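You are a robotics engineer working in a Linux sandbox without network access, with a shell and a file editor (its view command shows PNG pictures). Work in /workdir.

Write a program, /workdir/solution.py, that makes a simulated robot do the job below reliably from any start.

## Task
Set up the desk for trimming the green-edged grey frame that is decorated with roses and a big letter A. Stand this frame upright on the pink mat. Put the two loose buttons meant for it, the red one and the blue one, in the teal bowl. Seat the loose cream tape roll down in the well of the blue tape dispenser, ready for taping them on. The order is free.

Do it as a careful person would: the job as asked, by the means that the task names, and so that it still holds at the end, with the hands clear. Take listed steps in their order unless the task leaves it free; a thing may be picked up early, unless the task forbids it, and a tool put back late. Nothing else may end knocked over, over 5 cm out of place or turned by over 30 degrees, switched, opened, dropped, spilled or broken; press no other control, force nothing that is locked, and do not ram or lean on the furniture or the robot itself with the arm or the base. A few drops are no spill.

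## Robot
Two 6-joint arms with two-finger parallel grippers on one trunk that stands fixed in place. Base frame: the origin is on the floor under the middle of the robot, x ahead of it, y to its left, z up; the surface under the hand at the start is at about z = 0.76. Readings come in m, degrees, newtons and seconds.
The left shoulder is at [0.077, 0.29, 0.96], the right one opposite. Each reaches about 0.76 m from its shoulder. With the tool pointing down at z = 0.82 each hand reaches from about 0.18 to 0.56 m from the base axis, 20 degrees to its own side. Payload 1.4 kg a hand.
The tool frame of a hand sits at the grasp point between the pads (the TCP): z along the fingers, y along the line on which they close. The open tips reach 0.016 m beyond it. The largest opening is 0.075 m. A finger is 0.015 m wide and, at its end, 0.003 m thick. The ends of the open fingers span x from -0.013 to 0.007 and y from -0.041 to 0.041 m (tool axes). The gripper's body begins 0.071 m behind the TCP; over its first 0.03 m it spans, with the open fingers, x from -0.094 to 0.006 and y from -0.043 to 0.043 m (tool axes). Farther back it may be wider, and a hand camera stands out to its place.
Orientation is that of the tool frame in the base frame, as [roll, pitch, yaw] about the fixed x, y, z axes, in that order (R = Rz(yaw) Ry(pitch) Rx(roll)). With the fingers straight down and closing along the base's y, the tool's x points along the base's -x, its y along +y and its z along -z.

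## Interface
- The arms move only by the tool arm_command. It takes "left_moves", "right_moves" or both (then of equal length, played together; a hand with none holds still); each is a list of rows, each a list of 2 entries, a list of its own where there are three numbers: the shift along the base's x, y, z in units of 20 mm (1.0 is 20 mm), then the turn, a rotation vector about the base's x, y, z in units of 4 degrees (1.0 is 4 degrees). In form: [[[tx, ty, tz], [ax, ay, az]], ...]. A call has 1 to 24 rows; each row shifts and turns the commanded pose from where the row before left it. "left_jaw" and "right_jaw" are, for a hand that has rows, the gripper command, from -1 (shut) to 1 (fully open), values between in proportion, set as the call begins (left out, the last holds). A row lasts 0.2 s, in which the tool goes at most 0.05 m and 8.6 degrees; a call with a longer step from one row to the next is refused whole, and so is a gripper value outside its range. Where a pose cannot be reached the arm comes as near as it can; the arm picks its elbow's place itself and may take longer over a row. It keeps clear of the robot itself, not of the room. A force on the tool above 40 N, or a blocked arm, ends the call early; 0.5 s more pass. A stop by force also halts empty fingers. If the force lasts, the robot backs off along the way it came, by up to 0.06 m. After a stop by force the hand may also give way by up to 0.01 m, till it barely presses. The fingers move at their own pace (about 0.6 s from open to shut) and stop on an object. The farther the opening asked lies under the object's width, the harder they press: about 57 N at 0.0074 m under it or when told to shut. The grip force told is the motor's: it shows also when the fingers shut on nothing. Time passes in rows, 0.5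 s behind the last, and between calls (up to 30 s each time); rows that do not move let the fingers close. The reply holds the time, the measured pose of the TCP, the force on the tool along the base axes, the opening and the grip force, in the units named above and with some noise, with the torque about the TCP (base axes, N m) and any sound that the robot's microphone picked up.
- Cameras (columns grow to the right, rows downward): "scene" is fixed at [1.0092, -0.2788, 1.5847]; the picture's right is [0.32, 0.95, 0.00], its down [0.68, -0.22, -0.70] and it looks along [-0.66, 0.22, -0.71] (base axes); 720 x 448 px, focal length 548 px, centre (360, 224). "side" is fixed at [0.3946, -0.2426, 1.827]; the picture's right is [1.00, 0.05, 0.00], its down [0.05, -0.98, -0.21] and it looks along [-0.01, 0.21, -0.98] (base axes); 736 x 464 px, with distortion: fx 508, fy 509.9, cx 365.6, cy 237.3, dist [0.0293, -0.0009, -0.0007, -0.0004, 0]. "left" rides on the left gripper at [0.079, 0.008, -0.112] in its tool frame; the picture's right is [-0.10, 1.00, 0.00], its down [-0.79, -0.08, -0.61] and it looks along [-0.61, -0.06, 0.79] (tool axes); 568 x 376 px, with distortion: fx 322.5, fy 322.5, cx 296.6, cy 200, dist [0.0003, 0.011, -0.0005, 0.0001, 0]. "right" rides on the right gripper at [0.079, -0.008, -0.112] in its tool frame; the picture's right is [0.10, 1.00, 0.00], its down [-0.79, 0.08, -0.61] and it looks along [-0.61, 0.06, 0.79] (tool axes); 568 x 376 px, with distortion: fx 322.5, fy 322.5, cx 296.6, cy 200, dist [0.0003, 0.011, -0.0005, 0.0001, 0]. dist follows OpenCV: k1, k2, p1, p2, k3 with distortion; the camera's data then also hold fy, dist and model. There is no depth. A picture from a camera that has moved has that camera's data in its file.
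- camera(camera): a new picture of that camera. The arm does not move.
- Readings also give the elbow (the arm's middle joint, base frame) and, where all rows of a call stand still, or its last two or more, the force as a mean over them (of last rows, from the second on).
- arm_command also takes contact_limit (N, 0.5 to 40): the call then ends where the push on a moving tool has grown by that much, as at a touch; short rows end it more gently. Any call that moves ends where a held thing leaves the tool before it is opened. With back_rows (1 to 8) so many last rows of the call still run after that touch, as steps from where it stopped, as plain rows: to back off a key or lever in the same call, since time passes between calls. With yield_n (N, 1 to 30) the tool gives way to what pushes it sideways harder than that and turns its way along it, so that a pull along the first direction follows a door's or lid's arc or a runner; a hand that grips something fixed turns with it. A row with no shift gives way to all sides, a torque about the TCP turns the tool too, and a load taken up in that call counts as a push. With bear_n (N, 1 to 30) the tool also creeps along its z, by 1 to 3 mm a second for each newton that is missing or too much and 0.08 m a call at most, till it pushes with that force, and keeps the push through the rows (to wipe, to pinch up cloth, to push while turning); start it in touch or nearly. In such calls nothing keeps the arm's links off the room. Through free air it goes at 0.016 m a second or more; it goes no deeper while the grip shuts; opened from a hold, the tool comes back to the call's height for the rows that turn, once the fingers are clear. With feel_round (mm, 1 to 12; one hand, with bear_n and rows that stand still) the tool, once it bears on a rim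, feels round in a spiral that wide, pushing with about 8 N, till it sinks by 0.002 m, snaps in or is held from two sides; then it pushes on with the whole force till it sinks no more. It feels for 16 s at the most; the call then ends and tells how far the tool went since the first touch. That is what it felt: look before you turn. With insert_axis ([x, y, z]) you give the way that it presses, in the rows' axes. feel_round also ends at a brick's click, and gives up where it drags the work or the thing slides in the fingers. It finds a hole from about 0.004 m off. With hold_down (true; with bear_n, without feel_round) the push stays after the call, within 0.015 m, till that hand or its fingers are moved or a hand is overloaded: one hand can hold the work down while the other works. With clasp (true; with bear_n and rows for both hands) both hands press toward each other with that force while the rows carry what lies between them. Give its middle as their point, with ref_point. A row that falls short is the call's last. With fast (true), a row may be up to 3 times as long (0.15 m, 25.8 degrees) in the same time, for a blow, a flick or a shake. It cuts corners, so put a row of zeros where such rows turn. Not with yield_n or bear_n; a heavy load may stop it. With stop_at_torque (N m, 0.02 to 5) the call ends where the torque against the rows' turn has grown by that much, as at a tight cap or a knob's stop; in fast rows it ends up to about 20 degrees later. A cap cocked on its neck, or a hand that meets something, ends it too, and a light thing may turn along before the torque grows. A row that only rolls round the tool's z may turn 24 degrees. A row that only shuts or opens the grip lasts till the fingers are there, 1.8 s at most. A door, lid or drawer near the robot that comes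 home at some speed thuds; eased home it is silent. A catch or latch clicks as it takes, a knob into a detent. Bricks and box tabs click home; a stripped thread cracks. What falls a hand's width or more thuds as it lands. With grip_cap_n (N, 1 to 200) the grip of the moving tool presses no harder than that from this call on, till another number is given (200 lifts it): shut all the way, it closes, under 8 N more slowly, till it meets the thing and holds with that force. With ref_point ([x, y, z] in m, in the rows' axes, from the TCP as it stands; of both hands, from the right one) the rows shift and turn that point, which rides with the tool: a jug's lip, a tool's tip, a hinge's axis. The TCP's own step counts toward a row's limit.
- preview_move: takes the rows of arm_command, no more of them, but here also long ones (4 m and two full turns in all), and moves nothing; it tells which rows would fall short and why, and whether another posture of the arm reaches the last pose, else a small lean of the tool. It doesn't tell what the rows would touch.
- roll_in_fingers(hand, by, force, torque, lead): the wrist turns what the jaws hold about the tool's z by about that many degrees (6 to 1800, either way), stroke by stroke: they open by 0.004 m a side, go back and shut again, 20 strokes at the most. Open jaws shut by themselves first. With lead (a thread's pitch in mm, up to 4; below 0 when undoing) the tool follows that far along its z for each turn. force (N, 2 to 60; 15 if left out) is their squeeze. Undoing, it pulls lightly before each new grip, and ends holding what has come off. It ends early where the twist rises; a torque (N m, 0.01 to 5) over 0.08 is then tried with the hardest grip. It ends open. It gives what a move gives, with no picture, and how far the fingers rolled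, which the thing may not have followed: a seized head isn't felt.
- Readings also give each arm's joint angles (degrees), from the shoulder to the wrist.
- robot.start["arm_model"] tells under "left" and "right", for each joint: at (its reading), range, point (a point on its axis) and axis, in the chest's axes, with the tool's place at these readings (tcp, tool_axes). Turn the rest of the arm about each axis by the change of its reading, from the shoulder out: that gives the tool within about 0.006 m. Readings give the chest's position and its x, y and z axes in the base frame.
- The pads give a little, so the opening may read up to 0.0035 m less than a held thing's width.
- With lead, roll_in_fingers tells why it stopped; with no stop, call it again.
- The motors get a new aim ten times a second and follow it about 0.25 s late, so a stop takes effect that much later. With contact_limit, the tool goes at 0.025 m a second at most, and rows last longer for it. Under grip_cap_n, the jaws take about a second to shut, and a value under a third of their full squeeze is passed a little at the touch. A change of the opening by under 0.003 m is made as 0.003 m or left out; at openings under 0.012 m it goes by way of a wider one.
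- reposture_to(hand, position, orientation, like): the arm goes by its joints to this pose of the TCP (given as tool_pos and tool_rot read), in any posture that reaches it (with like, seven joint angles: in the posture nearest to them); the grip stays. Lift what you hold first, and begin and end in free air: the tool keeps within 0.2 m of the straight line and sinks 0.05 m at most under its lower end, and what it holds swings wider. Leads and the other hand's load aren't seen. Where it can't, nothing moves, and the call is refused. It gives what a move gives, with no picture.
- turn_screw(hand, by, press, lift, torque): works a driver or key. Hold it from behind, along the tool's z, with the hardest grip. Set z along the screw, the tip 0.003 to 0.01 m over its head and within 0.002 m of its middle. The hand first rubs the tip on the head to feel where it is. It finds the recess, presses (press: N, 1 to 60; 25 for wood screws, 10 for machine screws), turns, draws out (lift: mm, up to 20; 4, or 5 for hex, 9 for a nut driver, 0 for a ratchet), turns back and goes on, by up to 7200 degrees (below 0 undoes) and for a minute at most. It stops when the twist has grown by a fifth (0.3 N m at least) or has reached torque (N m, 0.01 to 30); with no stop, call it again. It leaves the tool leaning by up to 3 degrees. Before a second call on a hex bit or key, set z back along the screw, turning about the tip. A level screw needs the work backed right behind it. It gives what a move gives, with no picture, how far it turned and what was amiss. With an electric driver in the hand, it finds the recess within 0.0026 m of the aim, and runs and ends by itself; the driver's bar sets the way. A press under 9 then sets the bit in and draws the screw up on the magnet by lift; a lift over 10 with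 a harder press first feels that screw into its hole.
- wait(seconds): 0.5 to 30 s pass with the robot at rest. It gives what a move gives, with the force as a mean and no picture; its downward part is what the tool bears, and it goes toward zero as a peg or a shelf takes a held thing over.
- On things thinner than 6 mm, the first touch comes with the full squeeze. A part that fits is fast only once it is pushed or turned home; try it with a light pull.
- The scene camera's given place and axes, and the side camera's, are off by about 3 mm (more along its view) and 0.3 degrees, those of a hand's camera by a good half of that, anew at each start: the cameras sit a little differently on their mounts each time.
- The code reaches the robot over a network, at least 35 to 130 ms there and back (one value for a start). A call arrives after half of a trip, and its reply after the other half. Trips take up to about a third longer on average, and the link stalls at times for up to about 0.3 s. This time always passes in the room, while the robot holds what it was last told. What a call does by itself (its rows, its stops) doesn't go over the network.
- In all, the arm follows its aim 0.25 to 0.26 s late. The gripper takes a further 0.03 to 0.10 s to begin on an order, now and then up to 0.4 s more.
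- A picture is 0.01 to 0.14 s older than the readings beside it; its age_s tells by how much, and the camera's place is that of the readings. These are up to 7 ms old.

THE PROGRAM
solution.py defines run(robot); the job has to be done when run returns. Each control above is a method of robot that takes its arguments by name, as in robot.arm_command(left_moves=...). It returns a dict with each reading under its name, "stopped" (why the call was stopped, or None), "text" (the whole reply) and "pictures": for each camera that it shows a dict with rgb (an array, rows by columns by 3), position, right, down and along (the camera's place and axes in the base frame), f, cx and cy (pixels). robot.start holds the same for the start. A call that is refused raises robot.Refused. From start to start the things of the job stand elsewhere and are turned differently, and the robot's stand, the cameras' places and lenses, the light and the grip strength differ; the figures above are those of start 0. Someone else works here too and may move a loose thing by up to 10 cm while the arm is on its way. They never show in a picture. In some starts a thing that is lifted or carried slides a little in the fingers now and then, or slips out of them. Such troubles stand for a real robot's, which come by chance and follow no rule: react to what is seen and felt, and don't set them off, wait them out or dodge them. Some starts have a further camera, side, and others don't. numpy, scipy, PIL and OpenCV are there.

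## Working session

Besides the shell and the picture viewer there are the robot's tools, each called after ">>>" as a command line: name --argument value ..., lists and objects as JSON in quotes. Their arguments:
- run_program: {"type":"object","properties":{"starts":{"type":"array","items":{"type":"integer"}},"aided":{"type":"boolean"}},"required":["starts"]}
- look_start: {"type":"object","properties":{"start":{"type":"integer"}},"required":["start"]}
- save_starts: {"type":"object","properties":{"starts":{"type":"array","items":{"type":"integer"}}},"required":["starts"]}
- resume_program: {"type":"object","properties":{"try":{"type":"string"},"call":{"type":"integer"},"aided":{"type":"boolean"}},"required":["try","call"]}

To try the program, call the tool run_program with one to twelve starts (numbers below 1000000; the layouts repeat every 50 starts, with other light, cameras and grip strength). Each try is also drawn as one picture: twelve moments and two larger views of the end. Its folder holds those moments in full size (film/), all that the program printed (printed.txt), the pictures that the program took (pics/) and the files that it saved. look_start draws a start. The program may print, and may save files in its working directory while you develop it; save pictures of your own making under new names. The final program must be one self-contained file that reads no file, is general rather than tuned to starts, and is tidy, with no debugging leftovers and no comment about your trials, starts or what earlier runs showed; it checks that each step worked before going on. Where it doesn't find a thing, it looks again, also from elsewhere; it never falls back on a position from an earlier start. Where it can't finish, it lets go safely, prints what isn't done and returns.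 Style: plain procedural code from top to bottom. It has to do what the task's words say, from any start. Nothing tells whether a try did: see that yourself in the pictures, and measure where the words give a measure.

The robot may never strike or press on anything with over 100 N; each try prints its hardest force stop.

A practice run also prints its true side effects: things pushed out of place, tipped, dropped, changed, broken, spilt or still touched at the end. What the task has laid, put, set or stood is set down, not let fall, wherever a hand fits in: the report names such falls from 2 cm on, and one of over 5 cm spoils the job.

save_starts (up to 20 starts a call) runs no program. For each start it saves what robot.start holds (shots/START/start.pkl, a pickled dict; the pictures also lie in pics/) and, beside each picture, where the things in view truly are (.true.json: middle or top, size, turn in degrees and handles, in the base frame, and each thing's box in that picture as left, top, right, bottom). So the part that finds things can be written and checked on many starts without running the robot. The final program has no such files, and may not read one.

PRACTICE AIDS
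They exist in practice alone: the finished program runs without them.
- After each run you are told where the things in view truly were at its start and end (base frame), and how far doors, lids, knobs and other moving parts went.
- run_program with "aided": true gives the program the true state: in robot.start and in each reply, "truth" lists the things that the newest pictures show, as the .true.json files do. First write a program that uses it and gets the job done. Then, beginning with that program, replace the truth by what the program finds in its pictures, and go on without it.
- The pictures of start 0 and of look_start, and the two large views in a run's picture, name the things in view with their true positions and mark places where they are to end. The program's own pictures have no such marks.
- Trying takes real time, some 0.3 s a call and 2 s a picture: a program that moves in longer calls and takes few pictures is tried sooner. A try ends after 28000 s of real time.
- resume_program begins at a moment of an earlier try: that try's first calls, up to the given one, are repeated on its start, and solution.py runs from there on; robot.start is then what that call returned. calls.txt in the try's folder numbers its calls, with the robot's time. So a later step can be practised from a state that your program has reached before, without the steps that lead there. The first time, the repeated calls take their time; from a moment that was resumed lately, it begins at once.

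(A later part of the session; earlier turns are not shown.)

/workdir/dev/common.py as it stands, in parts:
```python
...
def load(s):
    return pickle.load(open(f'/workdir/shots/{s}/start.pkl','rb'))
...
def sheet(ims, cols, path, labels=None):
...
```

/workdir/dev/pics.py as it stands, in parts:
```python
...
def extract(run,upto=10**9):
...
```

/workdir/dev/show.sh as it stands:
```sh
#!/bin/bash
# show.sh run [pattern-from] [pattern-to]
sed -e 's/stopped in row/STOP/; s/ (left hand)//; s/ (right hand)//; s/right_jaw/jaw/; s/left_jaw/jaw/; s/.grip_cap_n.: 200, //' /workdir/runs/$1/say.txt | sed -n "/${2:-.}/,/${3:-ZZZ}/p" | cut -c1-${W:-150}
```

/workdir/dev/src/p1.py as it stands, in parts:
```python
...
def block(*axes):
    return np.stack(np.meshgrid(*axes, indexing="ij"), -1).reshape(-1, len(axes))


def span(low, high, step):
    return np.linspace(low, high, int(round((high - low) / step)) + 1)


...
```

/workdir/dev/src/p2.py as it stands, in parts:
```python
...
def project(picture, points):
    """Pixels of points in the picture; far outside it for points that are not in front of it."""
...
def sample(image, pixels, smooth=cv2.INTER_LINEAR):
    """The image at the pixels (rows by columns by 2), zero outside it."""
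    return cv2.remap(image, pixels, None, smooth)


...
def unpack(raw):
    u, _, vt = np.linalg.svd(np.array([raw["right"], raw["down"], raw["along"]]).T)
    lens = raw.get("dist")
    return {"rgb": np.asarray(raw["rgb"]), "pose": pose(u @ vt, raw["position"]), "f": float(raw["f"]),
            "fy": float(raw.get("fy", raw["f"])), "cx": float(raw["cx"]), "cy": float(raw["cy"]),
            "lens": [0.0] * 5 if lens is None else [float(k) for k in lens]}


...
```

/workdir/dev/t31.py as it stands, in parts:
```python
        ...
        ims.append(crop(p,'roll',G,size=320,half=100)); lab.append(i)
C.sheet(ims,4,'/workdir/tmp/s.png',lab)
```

```bash
cd /workdir/dev; cat common.py; ls ../runs/011_start0/pics | head -40; ls ../runs/011_start0/film; python3 -c "
import json
for t in json.load(open('/workdir/shots/0/pics/000_scene.true.json')): print(t)
" 2>&1 | cut -c1-260 | head -30
```

```text
import pickle, json, glob, os
import numpy as np, cv2
def load(s):
    return pickle.load(open(f'/workdir/shots/{s}/start.pkl','rb'))
def truth(s):
    out=[]
    for f in sorted(glob.glob(f'/workdir/shots/{s}/pics/*.true.json')):
        for t in json.load(open(f))['things']:
            t=dict(t); t.pop('box',None)
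            if t not in out: out.append(t)
    return out
def sheet(ims, cols, path, labels=None):
    h=max(i.shape[0] for i in ims); w=max(i.shape[1] for i in ims)
    rows=(len(ims)+cols-1)//cols
    S=np.zeros((rows*h,cols*w,3),np.uint8)
    for k,i in enumerate(ims):
        i=np.ascontiguousarray(i).copy()
        if i.ndim==2: i=np.dstack([i]*3)
        if labels is not None: cv2.putText(i,str(labels[k]),(4,16),cv2.FONT_HERSHEY_SIMPLEX,0.55,(255,255,0),2)
        S[(k//cols)*h:(k//cols)*h+i.shape[0],(k%cols)*w:(k%cols)*w+i.shape[1]]=i
    cv2.imwrite(path,S[:,:,::-1])
def camR(p): return np.array([p['right'],p['down'],p['along']]).T
def proj(p,X,R=None,t=None):
    R=camR(p) if R is None else R; t=np.asarray(p['position']) if t is None else t
    c=(np.asarray(X,float)-t)@R
    x=c[...,0]/c[...,2]; y=c[...,1]/c[...,2]
    if 'dist' in p and p['dist'] is not None:
        k1,k2,p1,p2,k3=p['dist']; r2=x*x+y*y; g=1+k1*r2+k2*r2*r2+k3*r2**3
        x,y=x*g+2*p1*x*y+p2*(r2+2*x*x), y*g+p1*(r2+2*y*y)+2*p2*x*y
    uv=np.stack([p['f']*x+p['cx'],p.get('fy',p['f'])*y+p['cy']],-1)
    uv[c[...,2]<0.01]=-1e4
    return uv
def deskframe(s):
    t=[t for t in truth(s) if t['name']=='tape dispenser'][0]
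    a=np.radians(t['yaw']+90); R=np.array([[np.cos(a),-np.sin(a),0],[np.sin(a),np.cos(a),0],[0,0,1]])
    return R,np.array([t['centre'][0],t['centre'][1],0.76])
def ortho(p,fr,res=0.001,xr=(-0.27,0.40),yr=(-0.5,0.6),R=None,t=None):
    xs=np.arange(xr[0],xr[1],res); ys=np.arange(yr[0],yr[1],res)
    X,Y=np.meshgrid(xs,ys,indexing='ij')
    P=np.stack([X,Y,0*X],-1)@fr[0].T+fr[1]
    uv=proj(p,P,R,t).astype(np.float32)
    return cv2.remap(p['rgb'],uv[...,0],uv[...,1],cv2.INTER_CUBIC)
def plane_view(p,o,ex,ey,xr,yr,res=0.00025,grid=0.01):
    xs=np.arange(xr[0],xr[1],res); ys=np.arange(yr[1],yr[0],-res)
    X,Y=np.meshgrid(xs,ys)
    P=np.asarray(o)+X[...,None]*np.asarray(ex)+Y[...,None]*np.asarray(ey)
    uv=proj(p,P,p.get('R'),p.get('t')).astype(np.float32)
    im=cv2.remap(p['rgb'],uv[...,0],uv[...,1],cv2.INTER_CUBIC)
    if grid:
        for gx in np.arange(np.ceil(xr[0]/grid),xr[1]/grid):
            for gy in np.arange(np.ceil(yr[0]/grid),yr[1]/grid):
                cv2.circle(im,(int(round((gx*grid-xr[0])/res)),int(round((yr[1]-gy*grid)/res))),2 if (gx==0 or gy==0) else 1,(0,255,255) if (gx==0 or gy==0) else (0,0,255),-1)
    return im
def ray(p,uv):
    R=p.get('R',camR(p)); d=R@np.array([(uv[0]-p['cx'])/p['f'],(uv[1]-p['cy'])/p.get('fy',p['f']),1]); return p.get('t',p['position']),d/np.linalg.norm(d)
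def tri(obs):
    A=np.zeros((3,3)); b=np.zeros(3); rs=[ray(p,uv) for p,uv in obs]
    for t,d in rs: M=np.eye(3)-np.outer(d,d); A+=M; b+=M@t
    X=np.linalg.solve(A,b); return X,[round(1000*np.linalg.norm(np.cross(X-t,d)),1) for t,d in rs]
000_left.json
000_left.png
000_right.json
000_right.png
000_scene.json
000_scene.png
000_side.json
000_side.png
004_scene.json
004_scene.png
005_side.json
005_side.png
008_left.json
008_left.png
011_left.json
011_left.png
014_left.json
014_left.png
020_right.json
020_right.png
023_right.json
023_right.png
026_right.json
026_right.png
030_scene.json
030_scene.png
031_side.json
031_side.png
036_scene.json
036_scene.png
037_side.json
037_side.png
039_left.json
039_left.png
044_left.json
044_left.png
050_left.json
050_left.png
051_scene.json
051_scene.png
00_0s.png
01_43s.png
02_89s.png
03_116s.png
04_179s.png
05_252s.png
06_369s.png
07_435s.png
08_541s.png
09_579s.png
10_677s.png
11_755s.png
time_s
things
```

```bash
cd /workdir/dev; cat > t40.py <<'E'
from pics import *
run=sys.argv[1]; P=extract(run); ims=[]
for i in map(int,sys.argv[2:]):
    p=P[i]; G=block(span(0.52,0.80,0.0005),span(-0.22,0.12,0.0005),[DESK+0.002]).reshape(561,-1,3)
    ims.append(sample(p['rgb'],project(p,G),cv2.INTER_CUBIC))
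C.sheet(ims,2,'/workdir/tmp/s.png',sys.argv[2:])
E
python3 - <<'E'
import pickle
s,log=pickle.load(open('/workdir/runs/011_start0/log.pkl','rb'))
print([(i+1,l[1]['camera']) for i,l in enumerate(log) if l[0]=='camera'][:90])
E
```

```text
[(3, 'scene'), (4, 'side'), (6, 'left'), (8, 'left'), (10, 'left'), (14, 'right'), (16, 'right'), (18, 'right'), (21, 'scene'), (22, 'side'), (25, 'scene'), (26, 'side'), (28, 'left'), (32, 'left'), (37, 'left'), (38, 'scene'), (39, 'side'), (48, 'left'), (49, 'scene'), (50, 'side'), (55, 'left'), (63, 'left'), (64, 'scene'), (65, 'side'), (69, 'left'), (71, 'left'), (73, 'left'), (77, 'right'), (79, 'right'), (81, 'right'), (84, 'scene'), (85, 'side'), (87, 'left'), (89, 'left'), (91, 'left'), (95, 'right'), (97, 'right'), (99, 'right'), (102, 'scene'), (103, 'side'), (106, 'scene'), (107, 'side'), (109, 'left'), (112, 'scene'), (113, 'side'), (115, 'left'), (121, 'left'), (122, 'scene'), (123, 'side'), (131, 'left'), (132, 'scene'), (133, 'side'), (136, 'left'), (138, 'left'), (140, 'left'), (144, 'right'), (146, 'right'), (148, 'right'), (151, 'scene'), (152, 'side'), (154, 'left'), (156, 'left'), (158, 'left'), (162, 'right'), (165, 'right'), (167, 'right'), (170, 'scene'), (171, 'side'), (175, 'scene'), (176, 'side'), (178, 'right'), (182, 'right'), (190, 'right'), (191, 'scene'), (192, 'side'), (201, 'right'), (202, 'scene'), (203, 'side'), (206, 'left'), (208, 'left'), (210, 'left'), (214, 'right'), (216, 'right'), (218, 'right'), (221, 'scene'), (222, 'side'), (224, 'left'), (226, 'left'), (229, 'left'), (233, 'right')]
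```

```bash
cd /workdir/dev; python3 t40.py 011_start0 3 4 131 132
```

```text
(no output)
```

View /workdir/tmp/s.png

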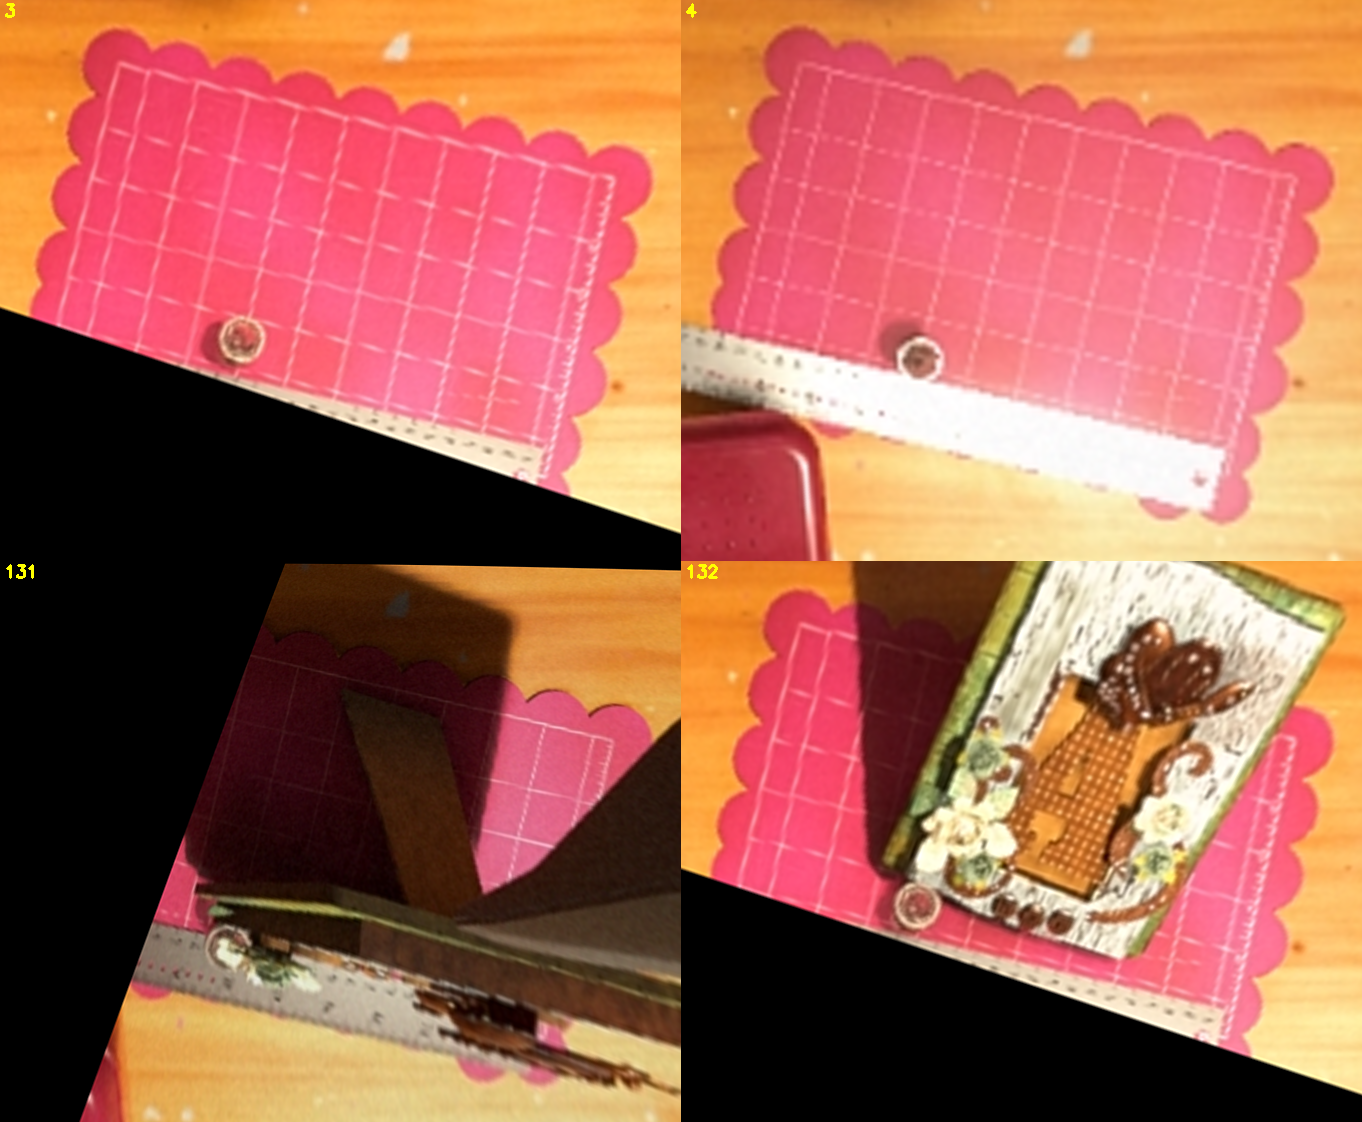

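```bash
cd /workdir/dev; W=170 ./show.sh 011_start1 'PLAN roll' 'PLAN frame' | head -110; ls ../runs/011_start1/pics/*.png | xargs -n1 basename | tr '\n' ' '
```

```text
PLAN roll left final 7.5 place [ 0.47  -0.063  0.783] skew [0. 0. 0.] q [ 37.  43.  84.  53.  91. -65.] [ 47.  51.  67.  40. 112.  44.]
  #23 t=69.1 l n=1 {'jaw': 0.28} [0.2303, 0.5025, 1.1279] F [-1.5, -1.7, -3.5] gap 0.048 0.1  
  #24 t=74.7 l n=24  [0.4213, 0.1681, 0.9755] F [0.9, 0.8, 0.2] gap 0.048 0.0  
  #25 t=76.9 l n=8  [0.4137, 0.0878, 0.8669] F [-2.4, 1.8, 1.0] gap 0.048 0.1  
  #28 t=78.4 l n=1  [0.4137, 0.0878, 0.8669] F [-2.3, 2.1, 0.6] gap 0.048 0.1  
  pic#29 l  q=0.71 a=545 chi=5 [ 2.9  3.2 -0.7  0.2  0.2  0.1]
refit roll [413.9  83.3 785.5] yaw -13 err [-0.1 -2.7  0.5] 0.7 [1.86 1.86] False
  #30 t=80.9 l n=7  [0.4118, 0.0845, 0.8408] F [-0.2, -0.2, 1.7] gap 0.048 0.1  
  #31 t=83.0 l n=7  [0.4104, 0.0842, 0.8127] F [0.1, 0.4, 1.2] gap 0.048 0.0  
  #32 t=83.8 l n=1  [0.4104, 0.0842, 0.8127] F [0.8, 0.9, 1.6] gap 0.048 0.1  
  pic#33 l  q=0.58 a=268 chi=1 [-0.8  0.9 -0.   0.1 -0.2 -0. ]
refit roll [413.7  83.7 785.5] yaw -14 err [-0.3 -2.3  0.5] -0.2 [1.79 1.79] False
  #34 t=85.5 l n=2 {'jaw': -1.0} [0.4098, 0.0845, 0.8103] F [-2.8, 2.2, 1.3] gap 0.0184 58.1  
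took roll left
  #35 t=88.0 l n=9  [0.4106, 0.0849, 0.8619] F [-0.7, 0.7, -2.0] gap 0.0184 58.3  
  #36 t=94.3 l n=24  [0.4434, -0.0567, 0.8839] F [3.6, -3.8, 1.0] gap 0.0182 57.9  
  #37 t=95.8 l n=4  [0.4477, -0.0623, 0.8744] F [-2.9, 4.0, 1.0] gap 0.0182 57.7  
  #38 t=96.7 l n=1  [0.4477, -0.0623, 0.8744] F [-2.4, 4.0, -0.6] gap 0.0182 58.0  
  pic#39 l  q=0.80 a=1115 chi=4 [-1.   1.4 -2.3 -0.   0.4 -0.1]
refit dispenser [450.3 -62.4 788. ] yaw -0 err [ 0.3 -2.4  0. ] -0.2 [1.32 0.56] False
regauge roll [455.5 -62.8 850.3] yaw 90 err [ 0.5 -1.8  0.3] 0.4 [1.06] [-0.9 -0.4  0.1 -8.  11.2  5.8]
  #42 t=99.3 l n=4  [0.4496, -0.0632, 0.8753] F [-2.2, 2.3, 0.7] gap 0.0182 58.2  
  #43 t=101.0 l n=5  [0.4473, -0.0592, 0.8667] F [4.0, -4.1, 0.3] gap 0.0182 57.5  
  #44 t=102.7 l n=5  [0.4506, -0.064, 0.8754] F [0.0, -0.4, -2.0] gap 0.0182 57.8  
  #45 t=104.4 l n=5  [0.4477, -0.0619, 0.8685] F [2.1, -2.2, 0.4] gap 0.0182 58.0  
  #46 t=105.9 l n=4  [0.4482, -0.0624, 0.8687] F [1.0, -0.8, 0.6] gap 0.0182 58.3  
  #47 t=107.4 l n=4  [0.4501, -0.0614, 0.8697] F [5.2, -6.0, 0.4] gap 0.0182 58.1  
over [ 1.4  1.2 85.5]
  #48 t=109.2 l n=6  [0.4479, -0.0639, 0.8614] F [0.8, 0.8, 1.0] gap 0.0182 58.4  
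  #49 t=111.0 l n=5  [0.4493, -0.0617, 0.8488] F [-3.1, 4.1, -0.1] gap 0.018 57.5  
  #50 t=111.8 l n=1  [0.4493, -0.0617, 0.8488] F [-2.5, 2.7, -0.5] gap 0.018 58.0  
  pic#51 l  q=0.83 a=952 chi=6 [-2.   0.2 -0.3 -0.1  0.1 -0.3]
  #52 t=113.7 l n=4  [0.4501, -0.0615, 0.8492] F [-1.3, 2.0, 0.9] gap 0.018 58.2  
near [-0.3  0.1 64.3]
  #53 t=115.3 l n=5  [0.4522, -0.0624, 0.842] F [-0.3, -0.3, 1.5] gap 0.018 58.3  
  #54 t=116.8 l n=4  [0.451, -0.0635, 0.8407] F [2.0, -2.4, 1.8] gap 0.018 58.2  
  #55 t=118.2 l n=4  [0.4519, -0.0622, 0.8405] F [-0.5, 0.1, 1.2] gap 0.018 57.8  
down [ 2.4 -0.7 56.5] 52.2
  #56 t=120.1 l n=6  [0.4491, -0.0605, 0.8429] F [-3.5, 4.2, -0.2] gap 0.018 57.7  
  #57 t=121.6 l n=4  [0.4528, -0.0618, 0.848] F [-4.4, 3.9, 0.4] gap 0.018 58.3  
  #58 t=123.0 l n=4  [0.4553, -0.0622, 0.8489] F [-2.8, 1.9, 0.6] gap 0.018 57.9  
  #59 t=124.5 l n=4  [0.4525, -0.061, 0.8469] F [-0.4, 0.4, 0.1] gap 0.018 57.8  
  #60 t=126.0 l n=4  [0.4543, -0.0635, 0.846] F [0.8, -2.0, 0.3] gap 0.018 57.4  
  #61 t=127.4 l n=4  [0.4532, -0.0592, 0.8462] F [-2.0, 1.8, -0.9] gap 0.018 57.9  
  #62 t=129.1 l n=5  [0.4549, -0.0636, 0.8471] F [-0.2, 1.4, 0.5] gap 0.018 58.7  
near [ 4.6 -1.9 62.6]
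  #63 t=130.8 l n=5  [0.4529, -0.0623, 0.8414] F [3.3, -3.7, 2.8] gap 0.018 57.8  
  #64 t=132.5 l n=5  [0.4528, -0.0621, 0.8407] F [-3.1, 2.5, 2.3] gap 0.018 57.9  
  #65 t=134.0 l n=4  [0.4529, -0.062, 0.8404] F [0.0, -1.4, 6.0] gap 0.018 58.0  
down [ 2.4 -0.9 55.9] 52.2
  #66 t=135.7 l n=5  [0.4513, -0.0619, 0.8436] F [-3.5, 4.6, -0.2] gap 0.018 58.0  
  #67 t=137.3 l n=5  [0.4508, -0.0624, 0.8438] F [-1.2, 3.2, -0.3] gap 0.018 58.3  
  #68 t=138.8 l n=4  [0.4504, -0.0625, 0.8436] F [0.3, 0.7, 0.2] gap 0.018 58.0  
  #69 t=140.3 l n=4  [0.4423, -0.0599, 0.8407] F [-6.7, 8.6, -0.4] gap 0.018 58.0  
  #70 t=142.2 l n=6  [0.4473, -0.0617, 0.8487] F [7.3, -8.4, -1.8] gap 0.018 58.2  
near [-3.3 -0.1 64.1]
  #71 t=144.2 l n=7  [0.4475, -0.0622, 0.84] F [-0.4, -0.3, 0.9] gap 0.018 58.4  
  #72 t=145.7 l n=4  [0.4486, -0.0629, 0.8377] F [-0.2, 0.6, 2.5] gap 0.018 58.0  
down [-1.3 -1.5 53.7] 52.2
  #73 t=147.0 l n=2 {'jaw': -0.040000000000000036} [0.4477, -0.0623, 0.8346] F [-2.0, 2.5, 1.0] gap 0.036 0.1  
  #74 t=149.7 l n=10  [0.4193, -0.0611, 0.881] F [3.8, -3.2, -0.5] gap 0.036 0.0  
  #75 t=150.6 l n=1  [0.4192, -0.0611, 0.8811] F [3.6, -3.8, -0.5] gap 0.036 0.1  
  pic#76 l  q=0.83 a=1196 chi=2 [ 0.9  0.9 -0.7  0.1  0.1  0. ]
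seated roll [457.6 -61.6 795.3] yaw 90 err [ 0.6 -2.6  0.3] -0.2 [1.86]
PLAN frame right final 6.7 place [0.628 0.004 0.762] skew [0. 0. 0.] q [49. 42. 82. 16. 78. 53.] [25. 43. 79. 16. 82. 59.]
000_left.png 000_right.png 000_scene.png 000_side.png 004_scene.png 005_side.png 008_left.png 011_left.png 014_left.png 020_right.png 023_right.png 026_right.png 030_scene.png 031_side.png 037_scene.png 038_side.png 040_left.png 045_left.png 052_left.png 053_scene.png 054_side.png 066_left.png 096_left.png 097_scene.png 098_side.png 104_scene.png 105_side.png 107_right.png 110_scene.png 111_side.png 113_right.png 120_right.png 121_scene.png 122_side.png 135_right.png 136_scene.png 137_side.png 140_scene.png 141_side.png 143_right.png 147_right.png 156_scene.png 157_side.png 159_right.png 163_right.png 173_scene.png 174_side.png 176_right.png 180_right.png 190_scene.png 191_side.png 193_right.png 197_right.png 209_scene.png 210_side.png 212_right.png 216_right.png 234_right.png 235_scene.png 236_side.png 245_right.png 246_scene.png 247_side.png 250_scene.png 251_side.png 253_right.png 257_right.png 269_scene.png 270_side.png 272_right.png 276_right.png 280_scene.png 281_side.png 283_right.png 287_right.png 294_scene.png 295_side.png 297_right.png 301_right.png 309_scene.png 310_side.png 312_right.png 316_right.png 327_right.png 328_scene.png 329_side.png 338_right.png 339_scene.png 340_side.png 344_left.png 346_left.png 348_left.png 353_right.png 355_right.png 357_right.png 360_scene.png 361_side.png 
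```

```bash
cd /workdir/dev; cat > t41.py <<'E'
from ev import *
run=sys.argv[1]; start,log=pickle.load(open(f'/workdir/runs/{run}/log.pkl','rb')); ims=[]
D=[t for t in start['truth'] if t['name']=='tape dispenser'][0]
c=np.array(D['centre'])+[-0.015,0,0.02]
for i in sys.argv[2:]:
    n,kw,r=log[int(i)-1]; p=unpack(r['pictures'][kw['camera']]); u=project(p,c[None])[0]; rad=0.075*p['f']/np.linalg.norm(c-p['pose'][:3,3]); k=200/rad
    ims.append(cv2.warpAffine(p['rgb'],np.array([[k,0,(rad-u[0])*k],[0,k,(rad-u[1])*k]]),(400,400),flags=cv2.INTER_CUBIC))
    print(i,[ (t['name'],t['centre'],t.get('size')) for t in r.get('truth') or [] if 'tape' in t['name']])
C.sheet(ims,3,'/workdir/tmp/s.png',sys.argv[2:])
E
python3 t41.py 011_start1 3 39 51 76 77 78
```

```text
Traceback (most recent call last):
  File "/workdir/dev/t41.py", line 8, in <module>
    print(i,[ (t['name'],t['centre'],t.get('size')) for t in r.get('truth') or [] if 'tape' in t['name']])
                         ~^^^^^^^^^^
KeyError: 'centre'
```

View /workdir/tmp/s.png

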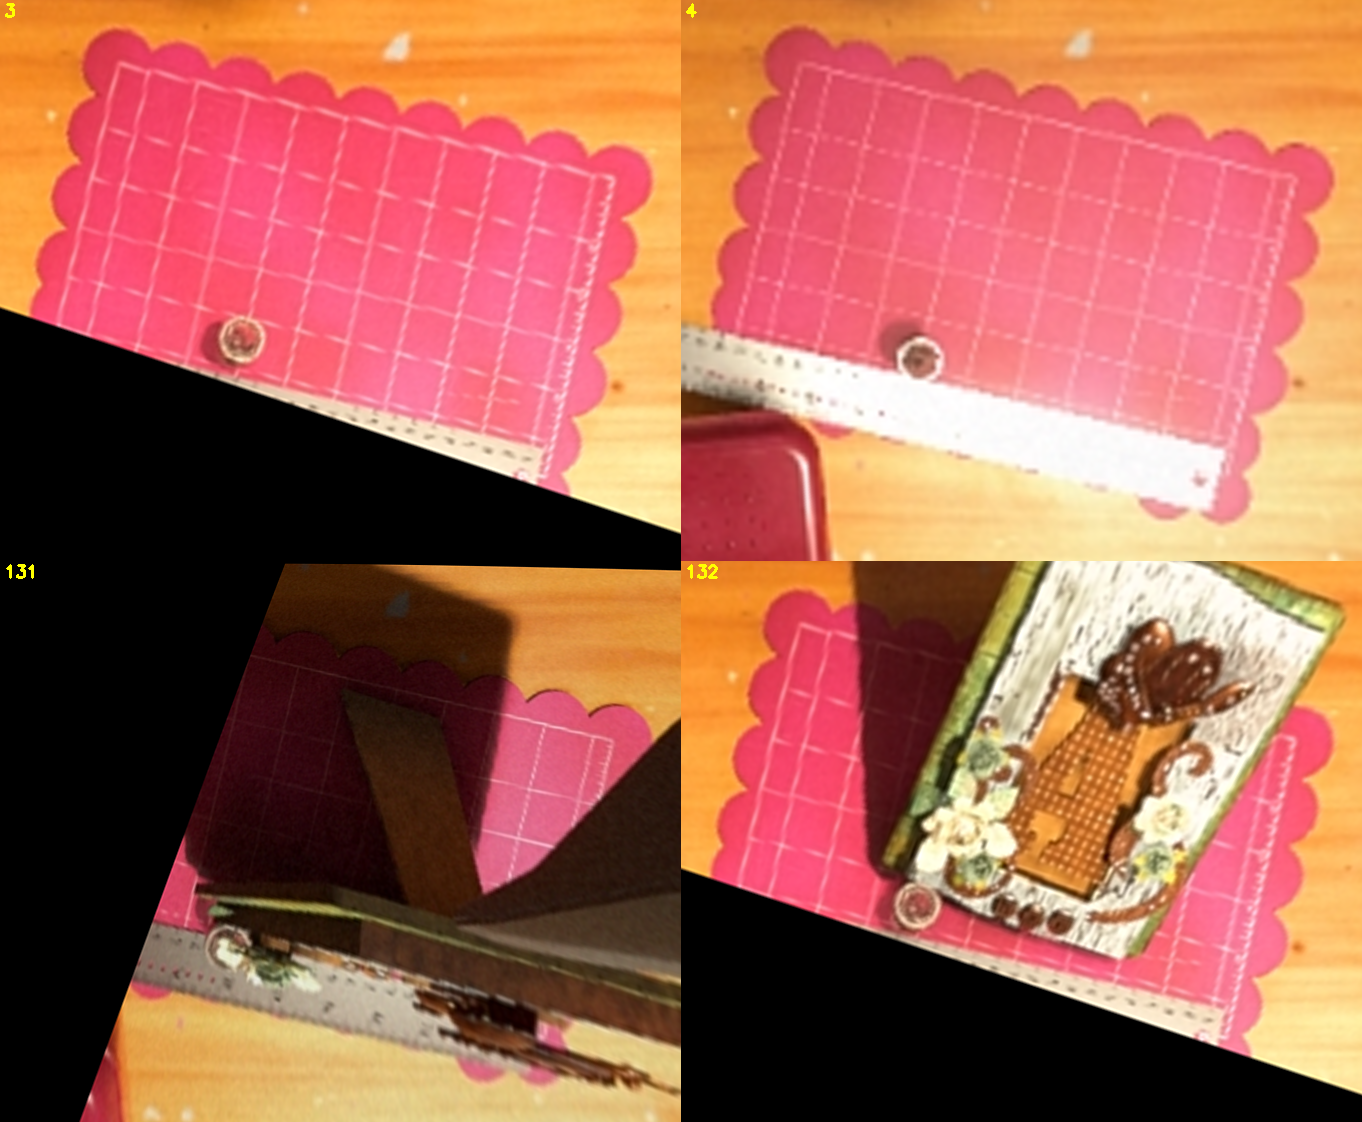

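```bash
cd /workdir/dev; sed -i "s/\[ (t\['name'\],t\['centre'\],t.get('size')) for/[ {k:v for k,v in t.items() if k!='box'} for/" t41.py; python3 t41.py 011_start1 3 39 51 76 77 78 | cut -c1-600
```

```text
3 [{'name': 'tape roll', 'centre': [0.414, 0.086, 0.785], 'size': [0.033, 0.051, 0.051], 'yaw': -14.0, 'tilt': 0, 'foot_top_z': [0.76, 0.811]}, {'name': 'tape dispenser well', 'top': [0.457, -0.06, 0.77], 'size': [0.036, 0.058], 'yaw': -90.0}]
39 [{'name': 'tape roll', 'centre': [0.455, -0.061, 0.85], 'size': [0.033, 0.051, 0.051], 'yaw': 90.0, 'tilt': 30, 'foot_top_z': [0.815, 0.886]}, {'name': 'tape dispenser well', 'top': [0.457, -0.06, 0.77], 'size': [0.036, 0.058], 'yaw': -90.0}, {'name': 'tape strip', 'centre': [0.415, -0.06, 0.816], 'size': [0.019, 0.037, 0.0], 'yaw': -90.0, 'tilt': 0, 'foot_top_z': [0.816, 0.816]}, {'name': 'tape dispenser', 'centre': [0.45, -0.06, 0.788], 'size': [0.055, 0.116, 0.056], 'yaw': -90.0, 'tilt': 0, 'foot_top_z': [0.76, 0.816]}]
51 [{'name': 'tape roll', 'centre': [0.456, -0.061, 0.825], 'size': [0.033, 0.051, 0.051], 'yaw': 90.0, 'tilt': 31, 'foot_top_z': [0.79, 0.86]}, {'name': 'tape dispenser well', 'top': [0.457, -0.06, 0.77], 'size': [0.036, 0.058], 'yaw': -90.0}, {'name': 'tape strip', 'centre': [0.415, -0.06, 0.815], 'size': [0.019, 0.037, 0.0], 'yaw': -90.0, 'tilt': 0, 'foot_top_z': [0.813, 0.816]}, {'name': 'tape dispenser', 'centre': [0.45, -0.06, 0.788], 'size': [0.055, 0.116, 0.056], 'yaw': -90.0, 'tilt': 0, 'foot_top_z': [0.76, 0.816]}]
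76 [{'name': 'tape roll', 'centre': [0.457, -0.059, 0.795], 'size': [0.033, 0.051, 0.051], 'yaw': 90.0, 'tilt': 22, 'foot_top_z': [0.762, 0.828]}, {'name': 'tape dispenser well', 'top': [0.458, -0.06, 0.77], 'size': [0.036, 0.058], 'yaw': -90.0}, {'name': 'tape strip', 'centre': [0.416, -0.058, 0.785], 'size': [0.019, 0.037, 0.0], 'yaw': -68.0, 'tilt': 80, 'foot_top_z': [0.767, 0.803]}, {'name': 'tape dispenser', 'centre': [0.45, -0.06, 0.788], 'size': [0.055, 0.116, 0.056], 'yaw': -90.0, 'tilt': 0, 'foot_top_z': [0.76, 0.816]}]
77 [{'name': 'tape roll', 'centre': [0.457, -0.059, 0.795], 'size': [0.033, 0.051, 0.051], 'yaw': 90.0, 'tilt': 22, 'foot_top_z': [0.762, 0.828]}, {'name': 'tape dispenser well', 'top': [0.458, -0.06, 0.77], 'size': [0.036, 0.058], 'yaw': -90.0}, {'name': 'tape strip', 'centre': [0.416, -0.058, 0.785], 'size': [0.019, 0.037, 0.0], 'yaw': -68.0, 'tilt': 80, 'foot_top_z': [0.767, 0.803]}, {'name': 'tape dispenser', 'centre': [0.45, -0.06, 0.788], 'size': [0.055, 0.116, 0.056], 'yaw': -90.0, 'tilt': 0, 'foot_top_z': [0.76, 0.816]}]
78 [{'name': 'tape roll', 'centre': [0.457, -0.059, 0.795], 'size': [0.033, 0.051, 0.051], 'yaw': 90.0, 'tilt': 22, 'foot_top_z': [0.762, 0.828]}, {'name': 'tape dispenser well', 'top': [0.458, -0.06, 0.77], 'size': [0.036, 0.058], 'yaw': -90.0}, {'name': 'tape strip', 'centre': [0.416, -0.058, 0.785], 'size': [0.019, 0.037, 0.0], 'yaw': -68.0, 'tilt': 80, 'foot_top_z': [0.767, 0.803]}, {'name': 'tape dispenser', 'centre': [0.45, -0.06, 0.788], 'size': [0.055, 0.116, 0.056], 'yaw': -90.0, 'tilt': 0, 'foot_top_z': [0.76, 0.816]}]
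```

View /workdir/tmp/s.png

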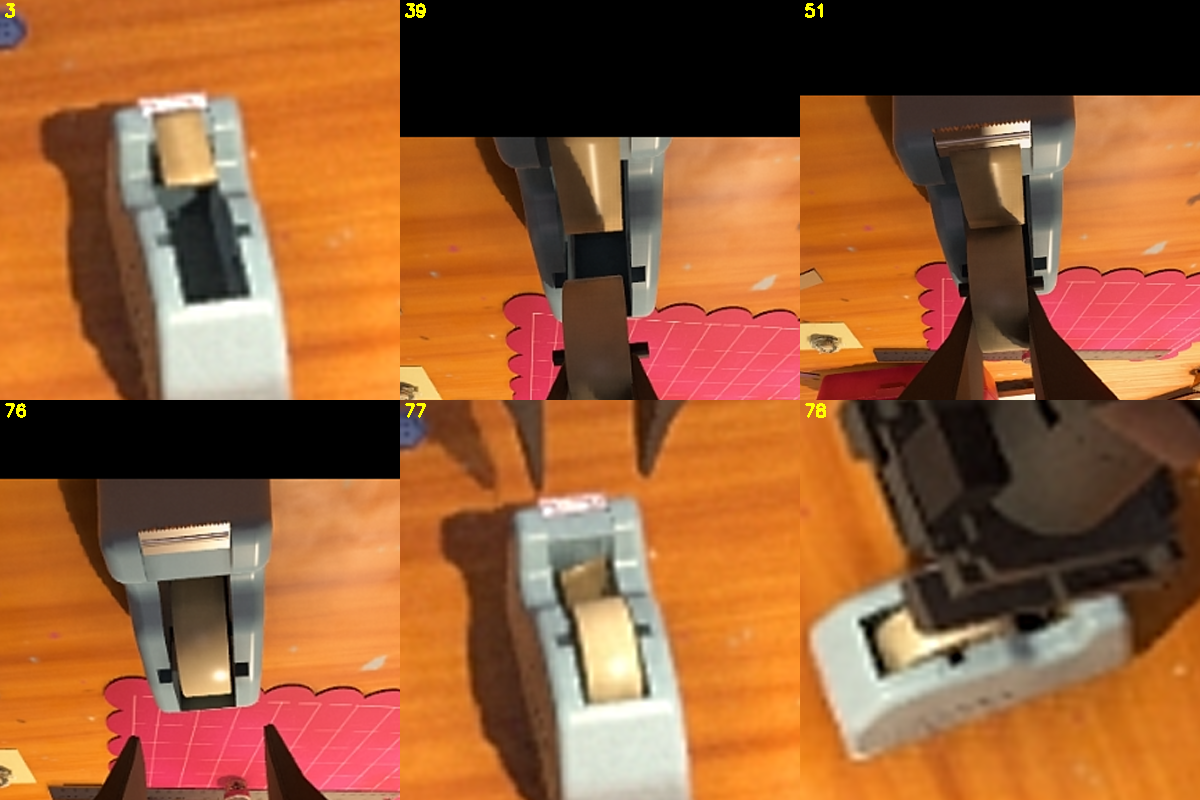

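```bash
cd /workdir/dev; cat > t42.py <<'E'
import pickle,sys
run=sys.argv[1]; start,log=pickle.load(open(f'/workdir/runs/{run}/log.pkl','rb'))
for i in range(int(sys.argv[2]),int(sys.argv[3])+1):
    n,kw,r=log[i-1]; T={t['name']:t for t in r.get('truth') or []}
    print(i,n[:3],list(r.get('pictures',{})),[(k[5:8],T[k]['centre'],T[k]['yaw'],T[k]['tilt'],T[k]['foot_top_z']) for k in ('tape roll','tape strip') if k in T])
E
python3 t42.py 011_start1 47 76; for r in 011_start3 010_start4 009_start2 009_start4 008_start2; do echo $r; python3 - <<E
import pickle
s,log=pickle.load(open('/workdir/runs/$r/log.pkl','rb')); last=None
for i,(n,kw,r) in enumerate(log,1):
    for t in r.get('truth') or []:
        if t['name']=='tape strip':
            k=(t['centre'],t['yaw'],t['tilt'],t['foot_top_z'])
            if k!=last: print(i,k)
            last=k
E
done
```

```text
47 arm [] [('rol', [0.456, -0.061, 0.845], 90.0, 31, [0.81, 0.881]), ('str', [0.415, -0.06, 0.816], -90.0, 0, [0.816, 0.816])]
48 arm [] [('rol', [0.456, -0.062, 0.838], 90.0, 31, [0.803, 0.873]), ('str', [0.415, -0.06, 0.816], -90.0, 0, [0.816, 0.816])]
49 arm [] [('rol', [0.456, -0.061, 0.825], 90.0, 31, [0.79, 0.86]), ('str', [0.415, -0.06, 0.815], -90.0, 0, [0.813, 0.816])]
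50 arm [] [('rol', [0.456, -0.061, 0.825], 90.0, 31, [0.79, 0.86]), ('str', [0.415, -0.06, 0.815], -90.0, 0, [0.813, 0.816])]
51 cam ['left'] [('rol', [0.456, -0.061, 0.825], 90.0, 31, [0.79, 0.86]), ('str', [0.415, -0.06, 0.815], -90.0, 0, [0.813, 0.816])]
52 arm [] [('rol', [0.456, -0.061, 0.825], 90.0, 31, [0.79, 0.86]), ('str', [0.415, -0.06, 0.816], -90.0, 0, [0.815, 0.816])]
53 arm [] [('rol', [0.458, -0.062, 0.819], 90.0, 31, [0.783, 0.854]), ('str', [0.415, -0.06, 0.815], -90.0, 0, [0.814, 0.816])]
54 arm [] [('rol', [0.458, -0.062, 0.817], 90.0, 32, [0.782, 0.853]), ('str', [0.415, -0.06, 0.816], -90.0, 0, [0.815, 0.816])]
55 arm [] [('rol', [0.458, -0.062, 0.817], 90.0, 33, [0.782, 0.853]), ('str', [0.415, -0.06, 0.815], -90.0, 0, [0.814, 0.816])]
56 arm [] [('rol', [0.455, -0.06, 0.819], 90.0, 31, [0.784, 0.854]), ('str', [0.414, -0.06, 0.813], -90.0, 0, [0.81, 0.816])]
57 arm [] [('rol', [0.458, -0.061, 0.824], 90.0, 30, [0.789, 0.859]), ('str', [0.415, -0.06, 0.816], -90.0, 0, [0.816, 0.816])]
58 arm [] [('rol', [0.461, -0.061, 0.825], 90.0, 31, [0.79, 0.86]), ('str', [0.415, -0.06, 0.816], -90.0, 0, [0.816, 0.816])]
59 arm [] [('rol', [0.458, -0.06, 0.823], 90.0, 30, [0.788, 0.858]), ('str', [0.415, -0.06, 0.816], -90.0, 0, [0.816, 0.816])]
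60 arm [] [('rol', [0.46, -0.063, 0.822], 90.0, 31, [0.787, 0.857]), ('str', [0.415, -0.06, 0.816], -90.0, 0, [0.816, 0.816])]
61 arm [] [('rol', [0.459, -0.058, 0.822], 90.0, 30, [0.787, 0.857]), ('str', [0.415, -0.06, 0.816], -90.0, 0, [0.816, 0.816])]
62 arm [] [('rol', [0.461, -0.063, 0.823], 90.0, 31, [0.788, 0.858]), ('str', [0.415, -0.06, 0.816], -90.0, 0, [0.816, 0.816])]
63 arm [] [('rol', [0.459, -0.062, 0.818], 90.0, 30, [0.783, 0.853]), ('str', [0.415, -0.06, 0.816], -90.0, 0, [0.816, 0.816])]
64 arm [] [('rol', [0.459, -0.062, 0.817], 90.0, 31, [0.782, 0.853]), ('str', [0.415, -0.06, 0.816], -90.0, 0, [0.816, 0.816])]
65 arm [] [('rol', [0.459, -0.062, 0.817], 90.0, 31, [0.782, 0.853]), ('str', [0.415, -0.06, 0.816], -90.0, 0, [0.816, 0.816])]
66 arm [] [('rol', [0.458, -0.06, 0.82], 90.0, 31, [0.785, 0.855]), ('str', [0.415, -0.06, 0.816], -90.0, 0, [0.816, 0.816])]
67 arm [] [('rol', [0.458, -0.06, 0.82], 90.0, 30, [0.785, 0.855]), ('str', [0.415, -0.06, 0.816], -90.0, 0, [0.816, 0.816])]
68 arm [] [('rol', [0.458, -0.06, 0.82], 90.0, 30, [0.785, 0.855]), ('str', [0.415, -0.06, 0.816], -90.0, 0, [0.816, 0.816])]
69 arm [] [('rol', [0.449, -0.057, 0.817], 90.0, 28, [0.782, 0.851]), ('str', [0.422, -0.059, 0.786], -68.0, 97, [0.767, 0.806])]
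70 arm [] [('rol', [0.455, -0.059, 0.824], 90.0, 31, [0.789, 0.859]), ('str', [0.416, -0.058, 0.785], -68.0, 80, [0.767, 0.803])]
71 arm [] [('rol', [0.455, -0.06, 0.817], 90.0, 31, [0.781, 0.852]), ('str', [0.416, -0.058, 0.785], -68.0, 80, [0.767, 0.803])]
72 arm [] [('rol', [0.457, -0.061, 0.814], 90.0, 31, [0.779, 0.85]), ('str', [0.416, -0.058, 0.785], -68.0, 80, [0.767, 0.803])]
73 arm [] [('rol', [0.457, -0.059, 0.795], 90.0, 22, [0.762, 0.828]), ('str', [0.416, -0.058, 0.785], -68.0, 80, [0.767, 0.803])]
74 arm [] [('rol', [0.457, -0.059, 0.795], 90.0, 22, [0.762, 0.828]), ('str', [0.416, -0.058, 0.785], -68.0, 80, [0.767, 0.803])]
75 arm [] [('rol', [0.457, -0.059, 0.795], 90.0, 22, [0.762, 0.828]), ('str', [0.416, -0.058, 0.785], -68.0, 80, [0.767, 0.803])]
76 cam ['left'] [('rol', [0.457, -0.059, 0.795], 90.0, 22, [0.762, 0.828]), ('str', [0.416, -0.058, 0.785], -68.0, 80, [0.767, 0.803])]
011_start3
1 ([0.465, -0.01, 0.816], -90.0, 0, [0.816, 0.816])
50 ([0.465, -0.01, 0.816], -90.0, 0, [0.815, 0.816])
52 ([0.465, -0.01, 0.814], -90.0, 0, [0.812, 0.816])
53 ([0.465, -0.01, 0.816], -90.0, 0, [0.815, 0.816])
54 ([0.465, -0.01, 0.816], -90.0, 0, [0.816, 0.816])
56 ([0.465, -0.01, 0.818], -90.0, 0, [0.816, 0.82])
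57 ([0.465, -0.01, 0.816], -90.0, 0, [0.816, 0.816])
60 ([0.465, -0.01, 0.814], -90.0, 0, [0.812, 0.816])
61 ([0.463, -0.01, 0.812], -90.0, 0, [0.808, 0.816])
62 ([0.465, -0.01, 0.814], -90.0, 0, [0.811, 0.816])
63 ([0.464, -0.01, 0.813], -90.0, 0, [0.81, 0.816])
65 ([0.465, -0.01, 0.816], -90.0, 0, [0.816, 0.816])
010_start4
009_start2
1 ([0.415, -0.01, 0.816], -90.0, 0, [0.816, 0.816])
63 ([0.415, -0.01, 0.814], -90.0, 0, [0.812, 0.816])
64 ([0.415, -0.01, 0.816], -90.0, 0, [0.815, 0.816])
65 ([0.414, -0.01, 0.813], -90.0, 0, [0.809, 0.816])
68 ([0.414, -0.01, 0.813], -90.0, 0, [0.81, 0.816])
71 ([0.415, -0.01, 0.816], -90.0, 0, [0.816, 0.816])
80 ([0.415, -0.01, 0.815], -90.0, 0, [0.814, 0.816])
81 ([0.415, -0.01, 0.815], -90.0, 0, [0.813, 0.816])
82 ([0.414, -0.01, 0.813], -90.0, 0, [0.81, 0.816])
85 ([0.415, -0.01, 0.816], -90.0, 0, [0.816, 0.816])
009_start4
1 ([0.465, -0.06, 0.816], -90.0, 0, [0.816, 0.816])
51 ([0.465, -0.06, 0.814], -90.0, 0, [0.812, 0.816])
52 ([0.463, -0.06, 0.812], -90.0, 0, [0.807, 0.816])
54 ([0.463, -0.06, 0.811], -90.0, 0, [0.806, 0.816])
57 ([0.465, -0.06, 0.816], -90.0, 0, [0.816, 0.816])
64 ([0.465, -0.06, 0.814], -90.0, 0, [0.812, 0.816])
67 ([0.464, -0.06, 0.813], -90.0, 0, [0.81, 0.816])
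72 ([0.465, -0.06, 0.816], -90.0, 0, [0.816, 0.816])
79 ([0.465, -0.06, 0.814], -90.0, 0, [0.811, 0.816])
80 ([0.464, -0.06, 0.813], -90.0, 0, [0.81, 0.816])
83 ([0.465, -0.06, 0.816], -90.0, 0, [0.816, 0.816])
008_start2
1 ([0.415, -0.01, 0.816], -90.0, 0, [0.816, 0.816])Traceback (most recent call last):
  File "<stdin>", line 2, in <module>
FileNotFoundError: [Errno 2] No such file or directory: '/workdir/runs/010_start4/log.pkl'
```

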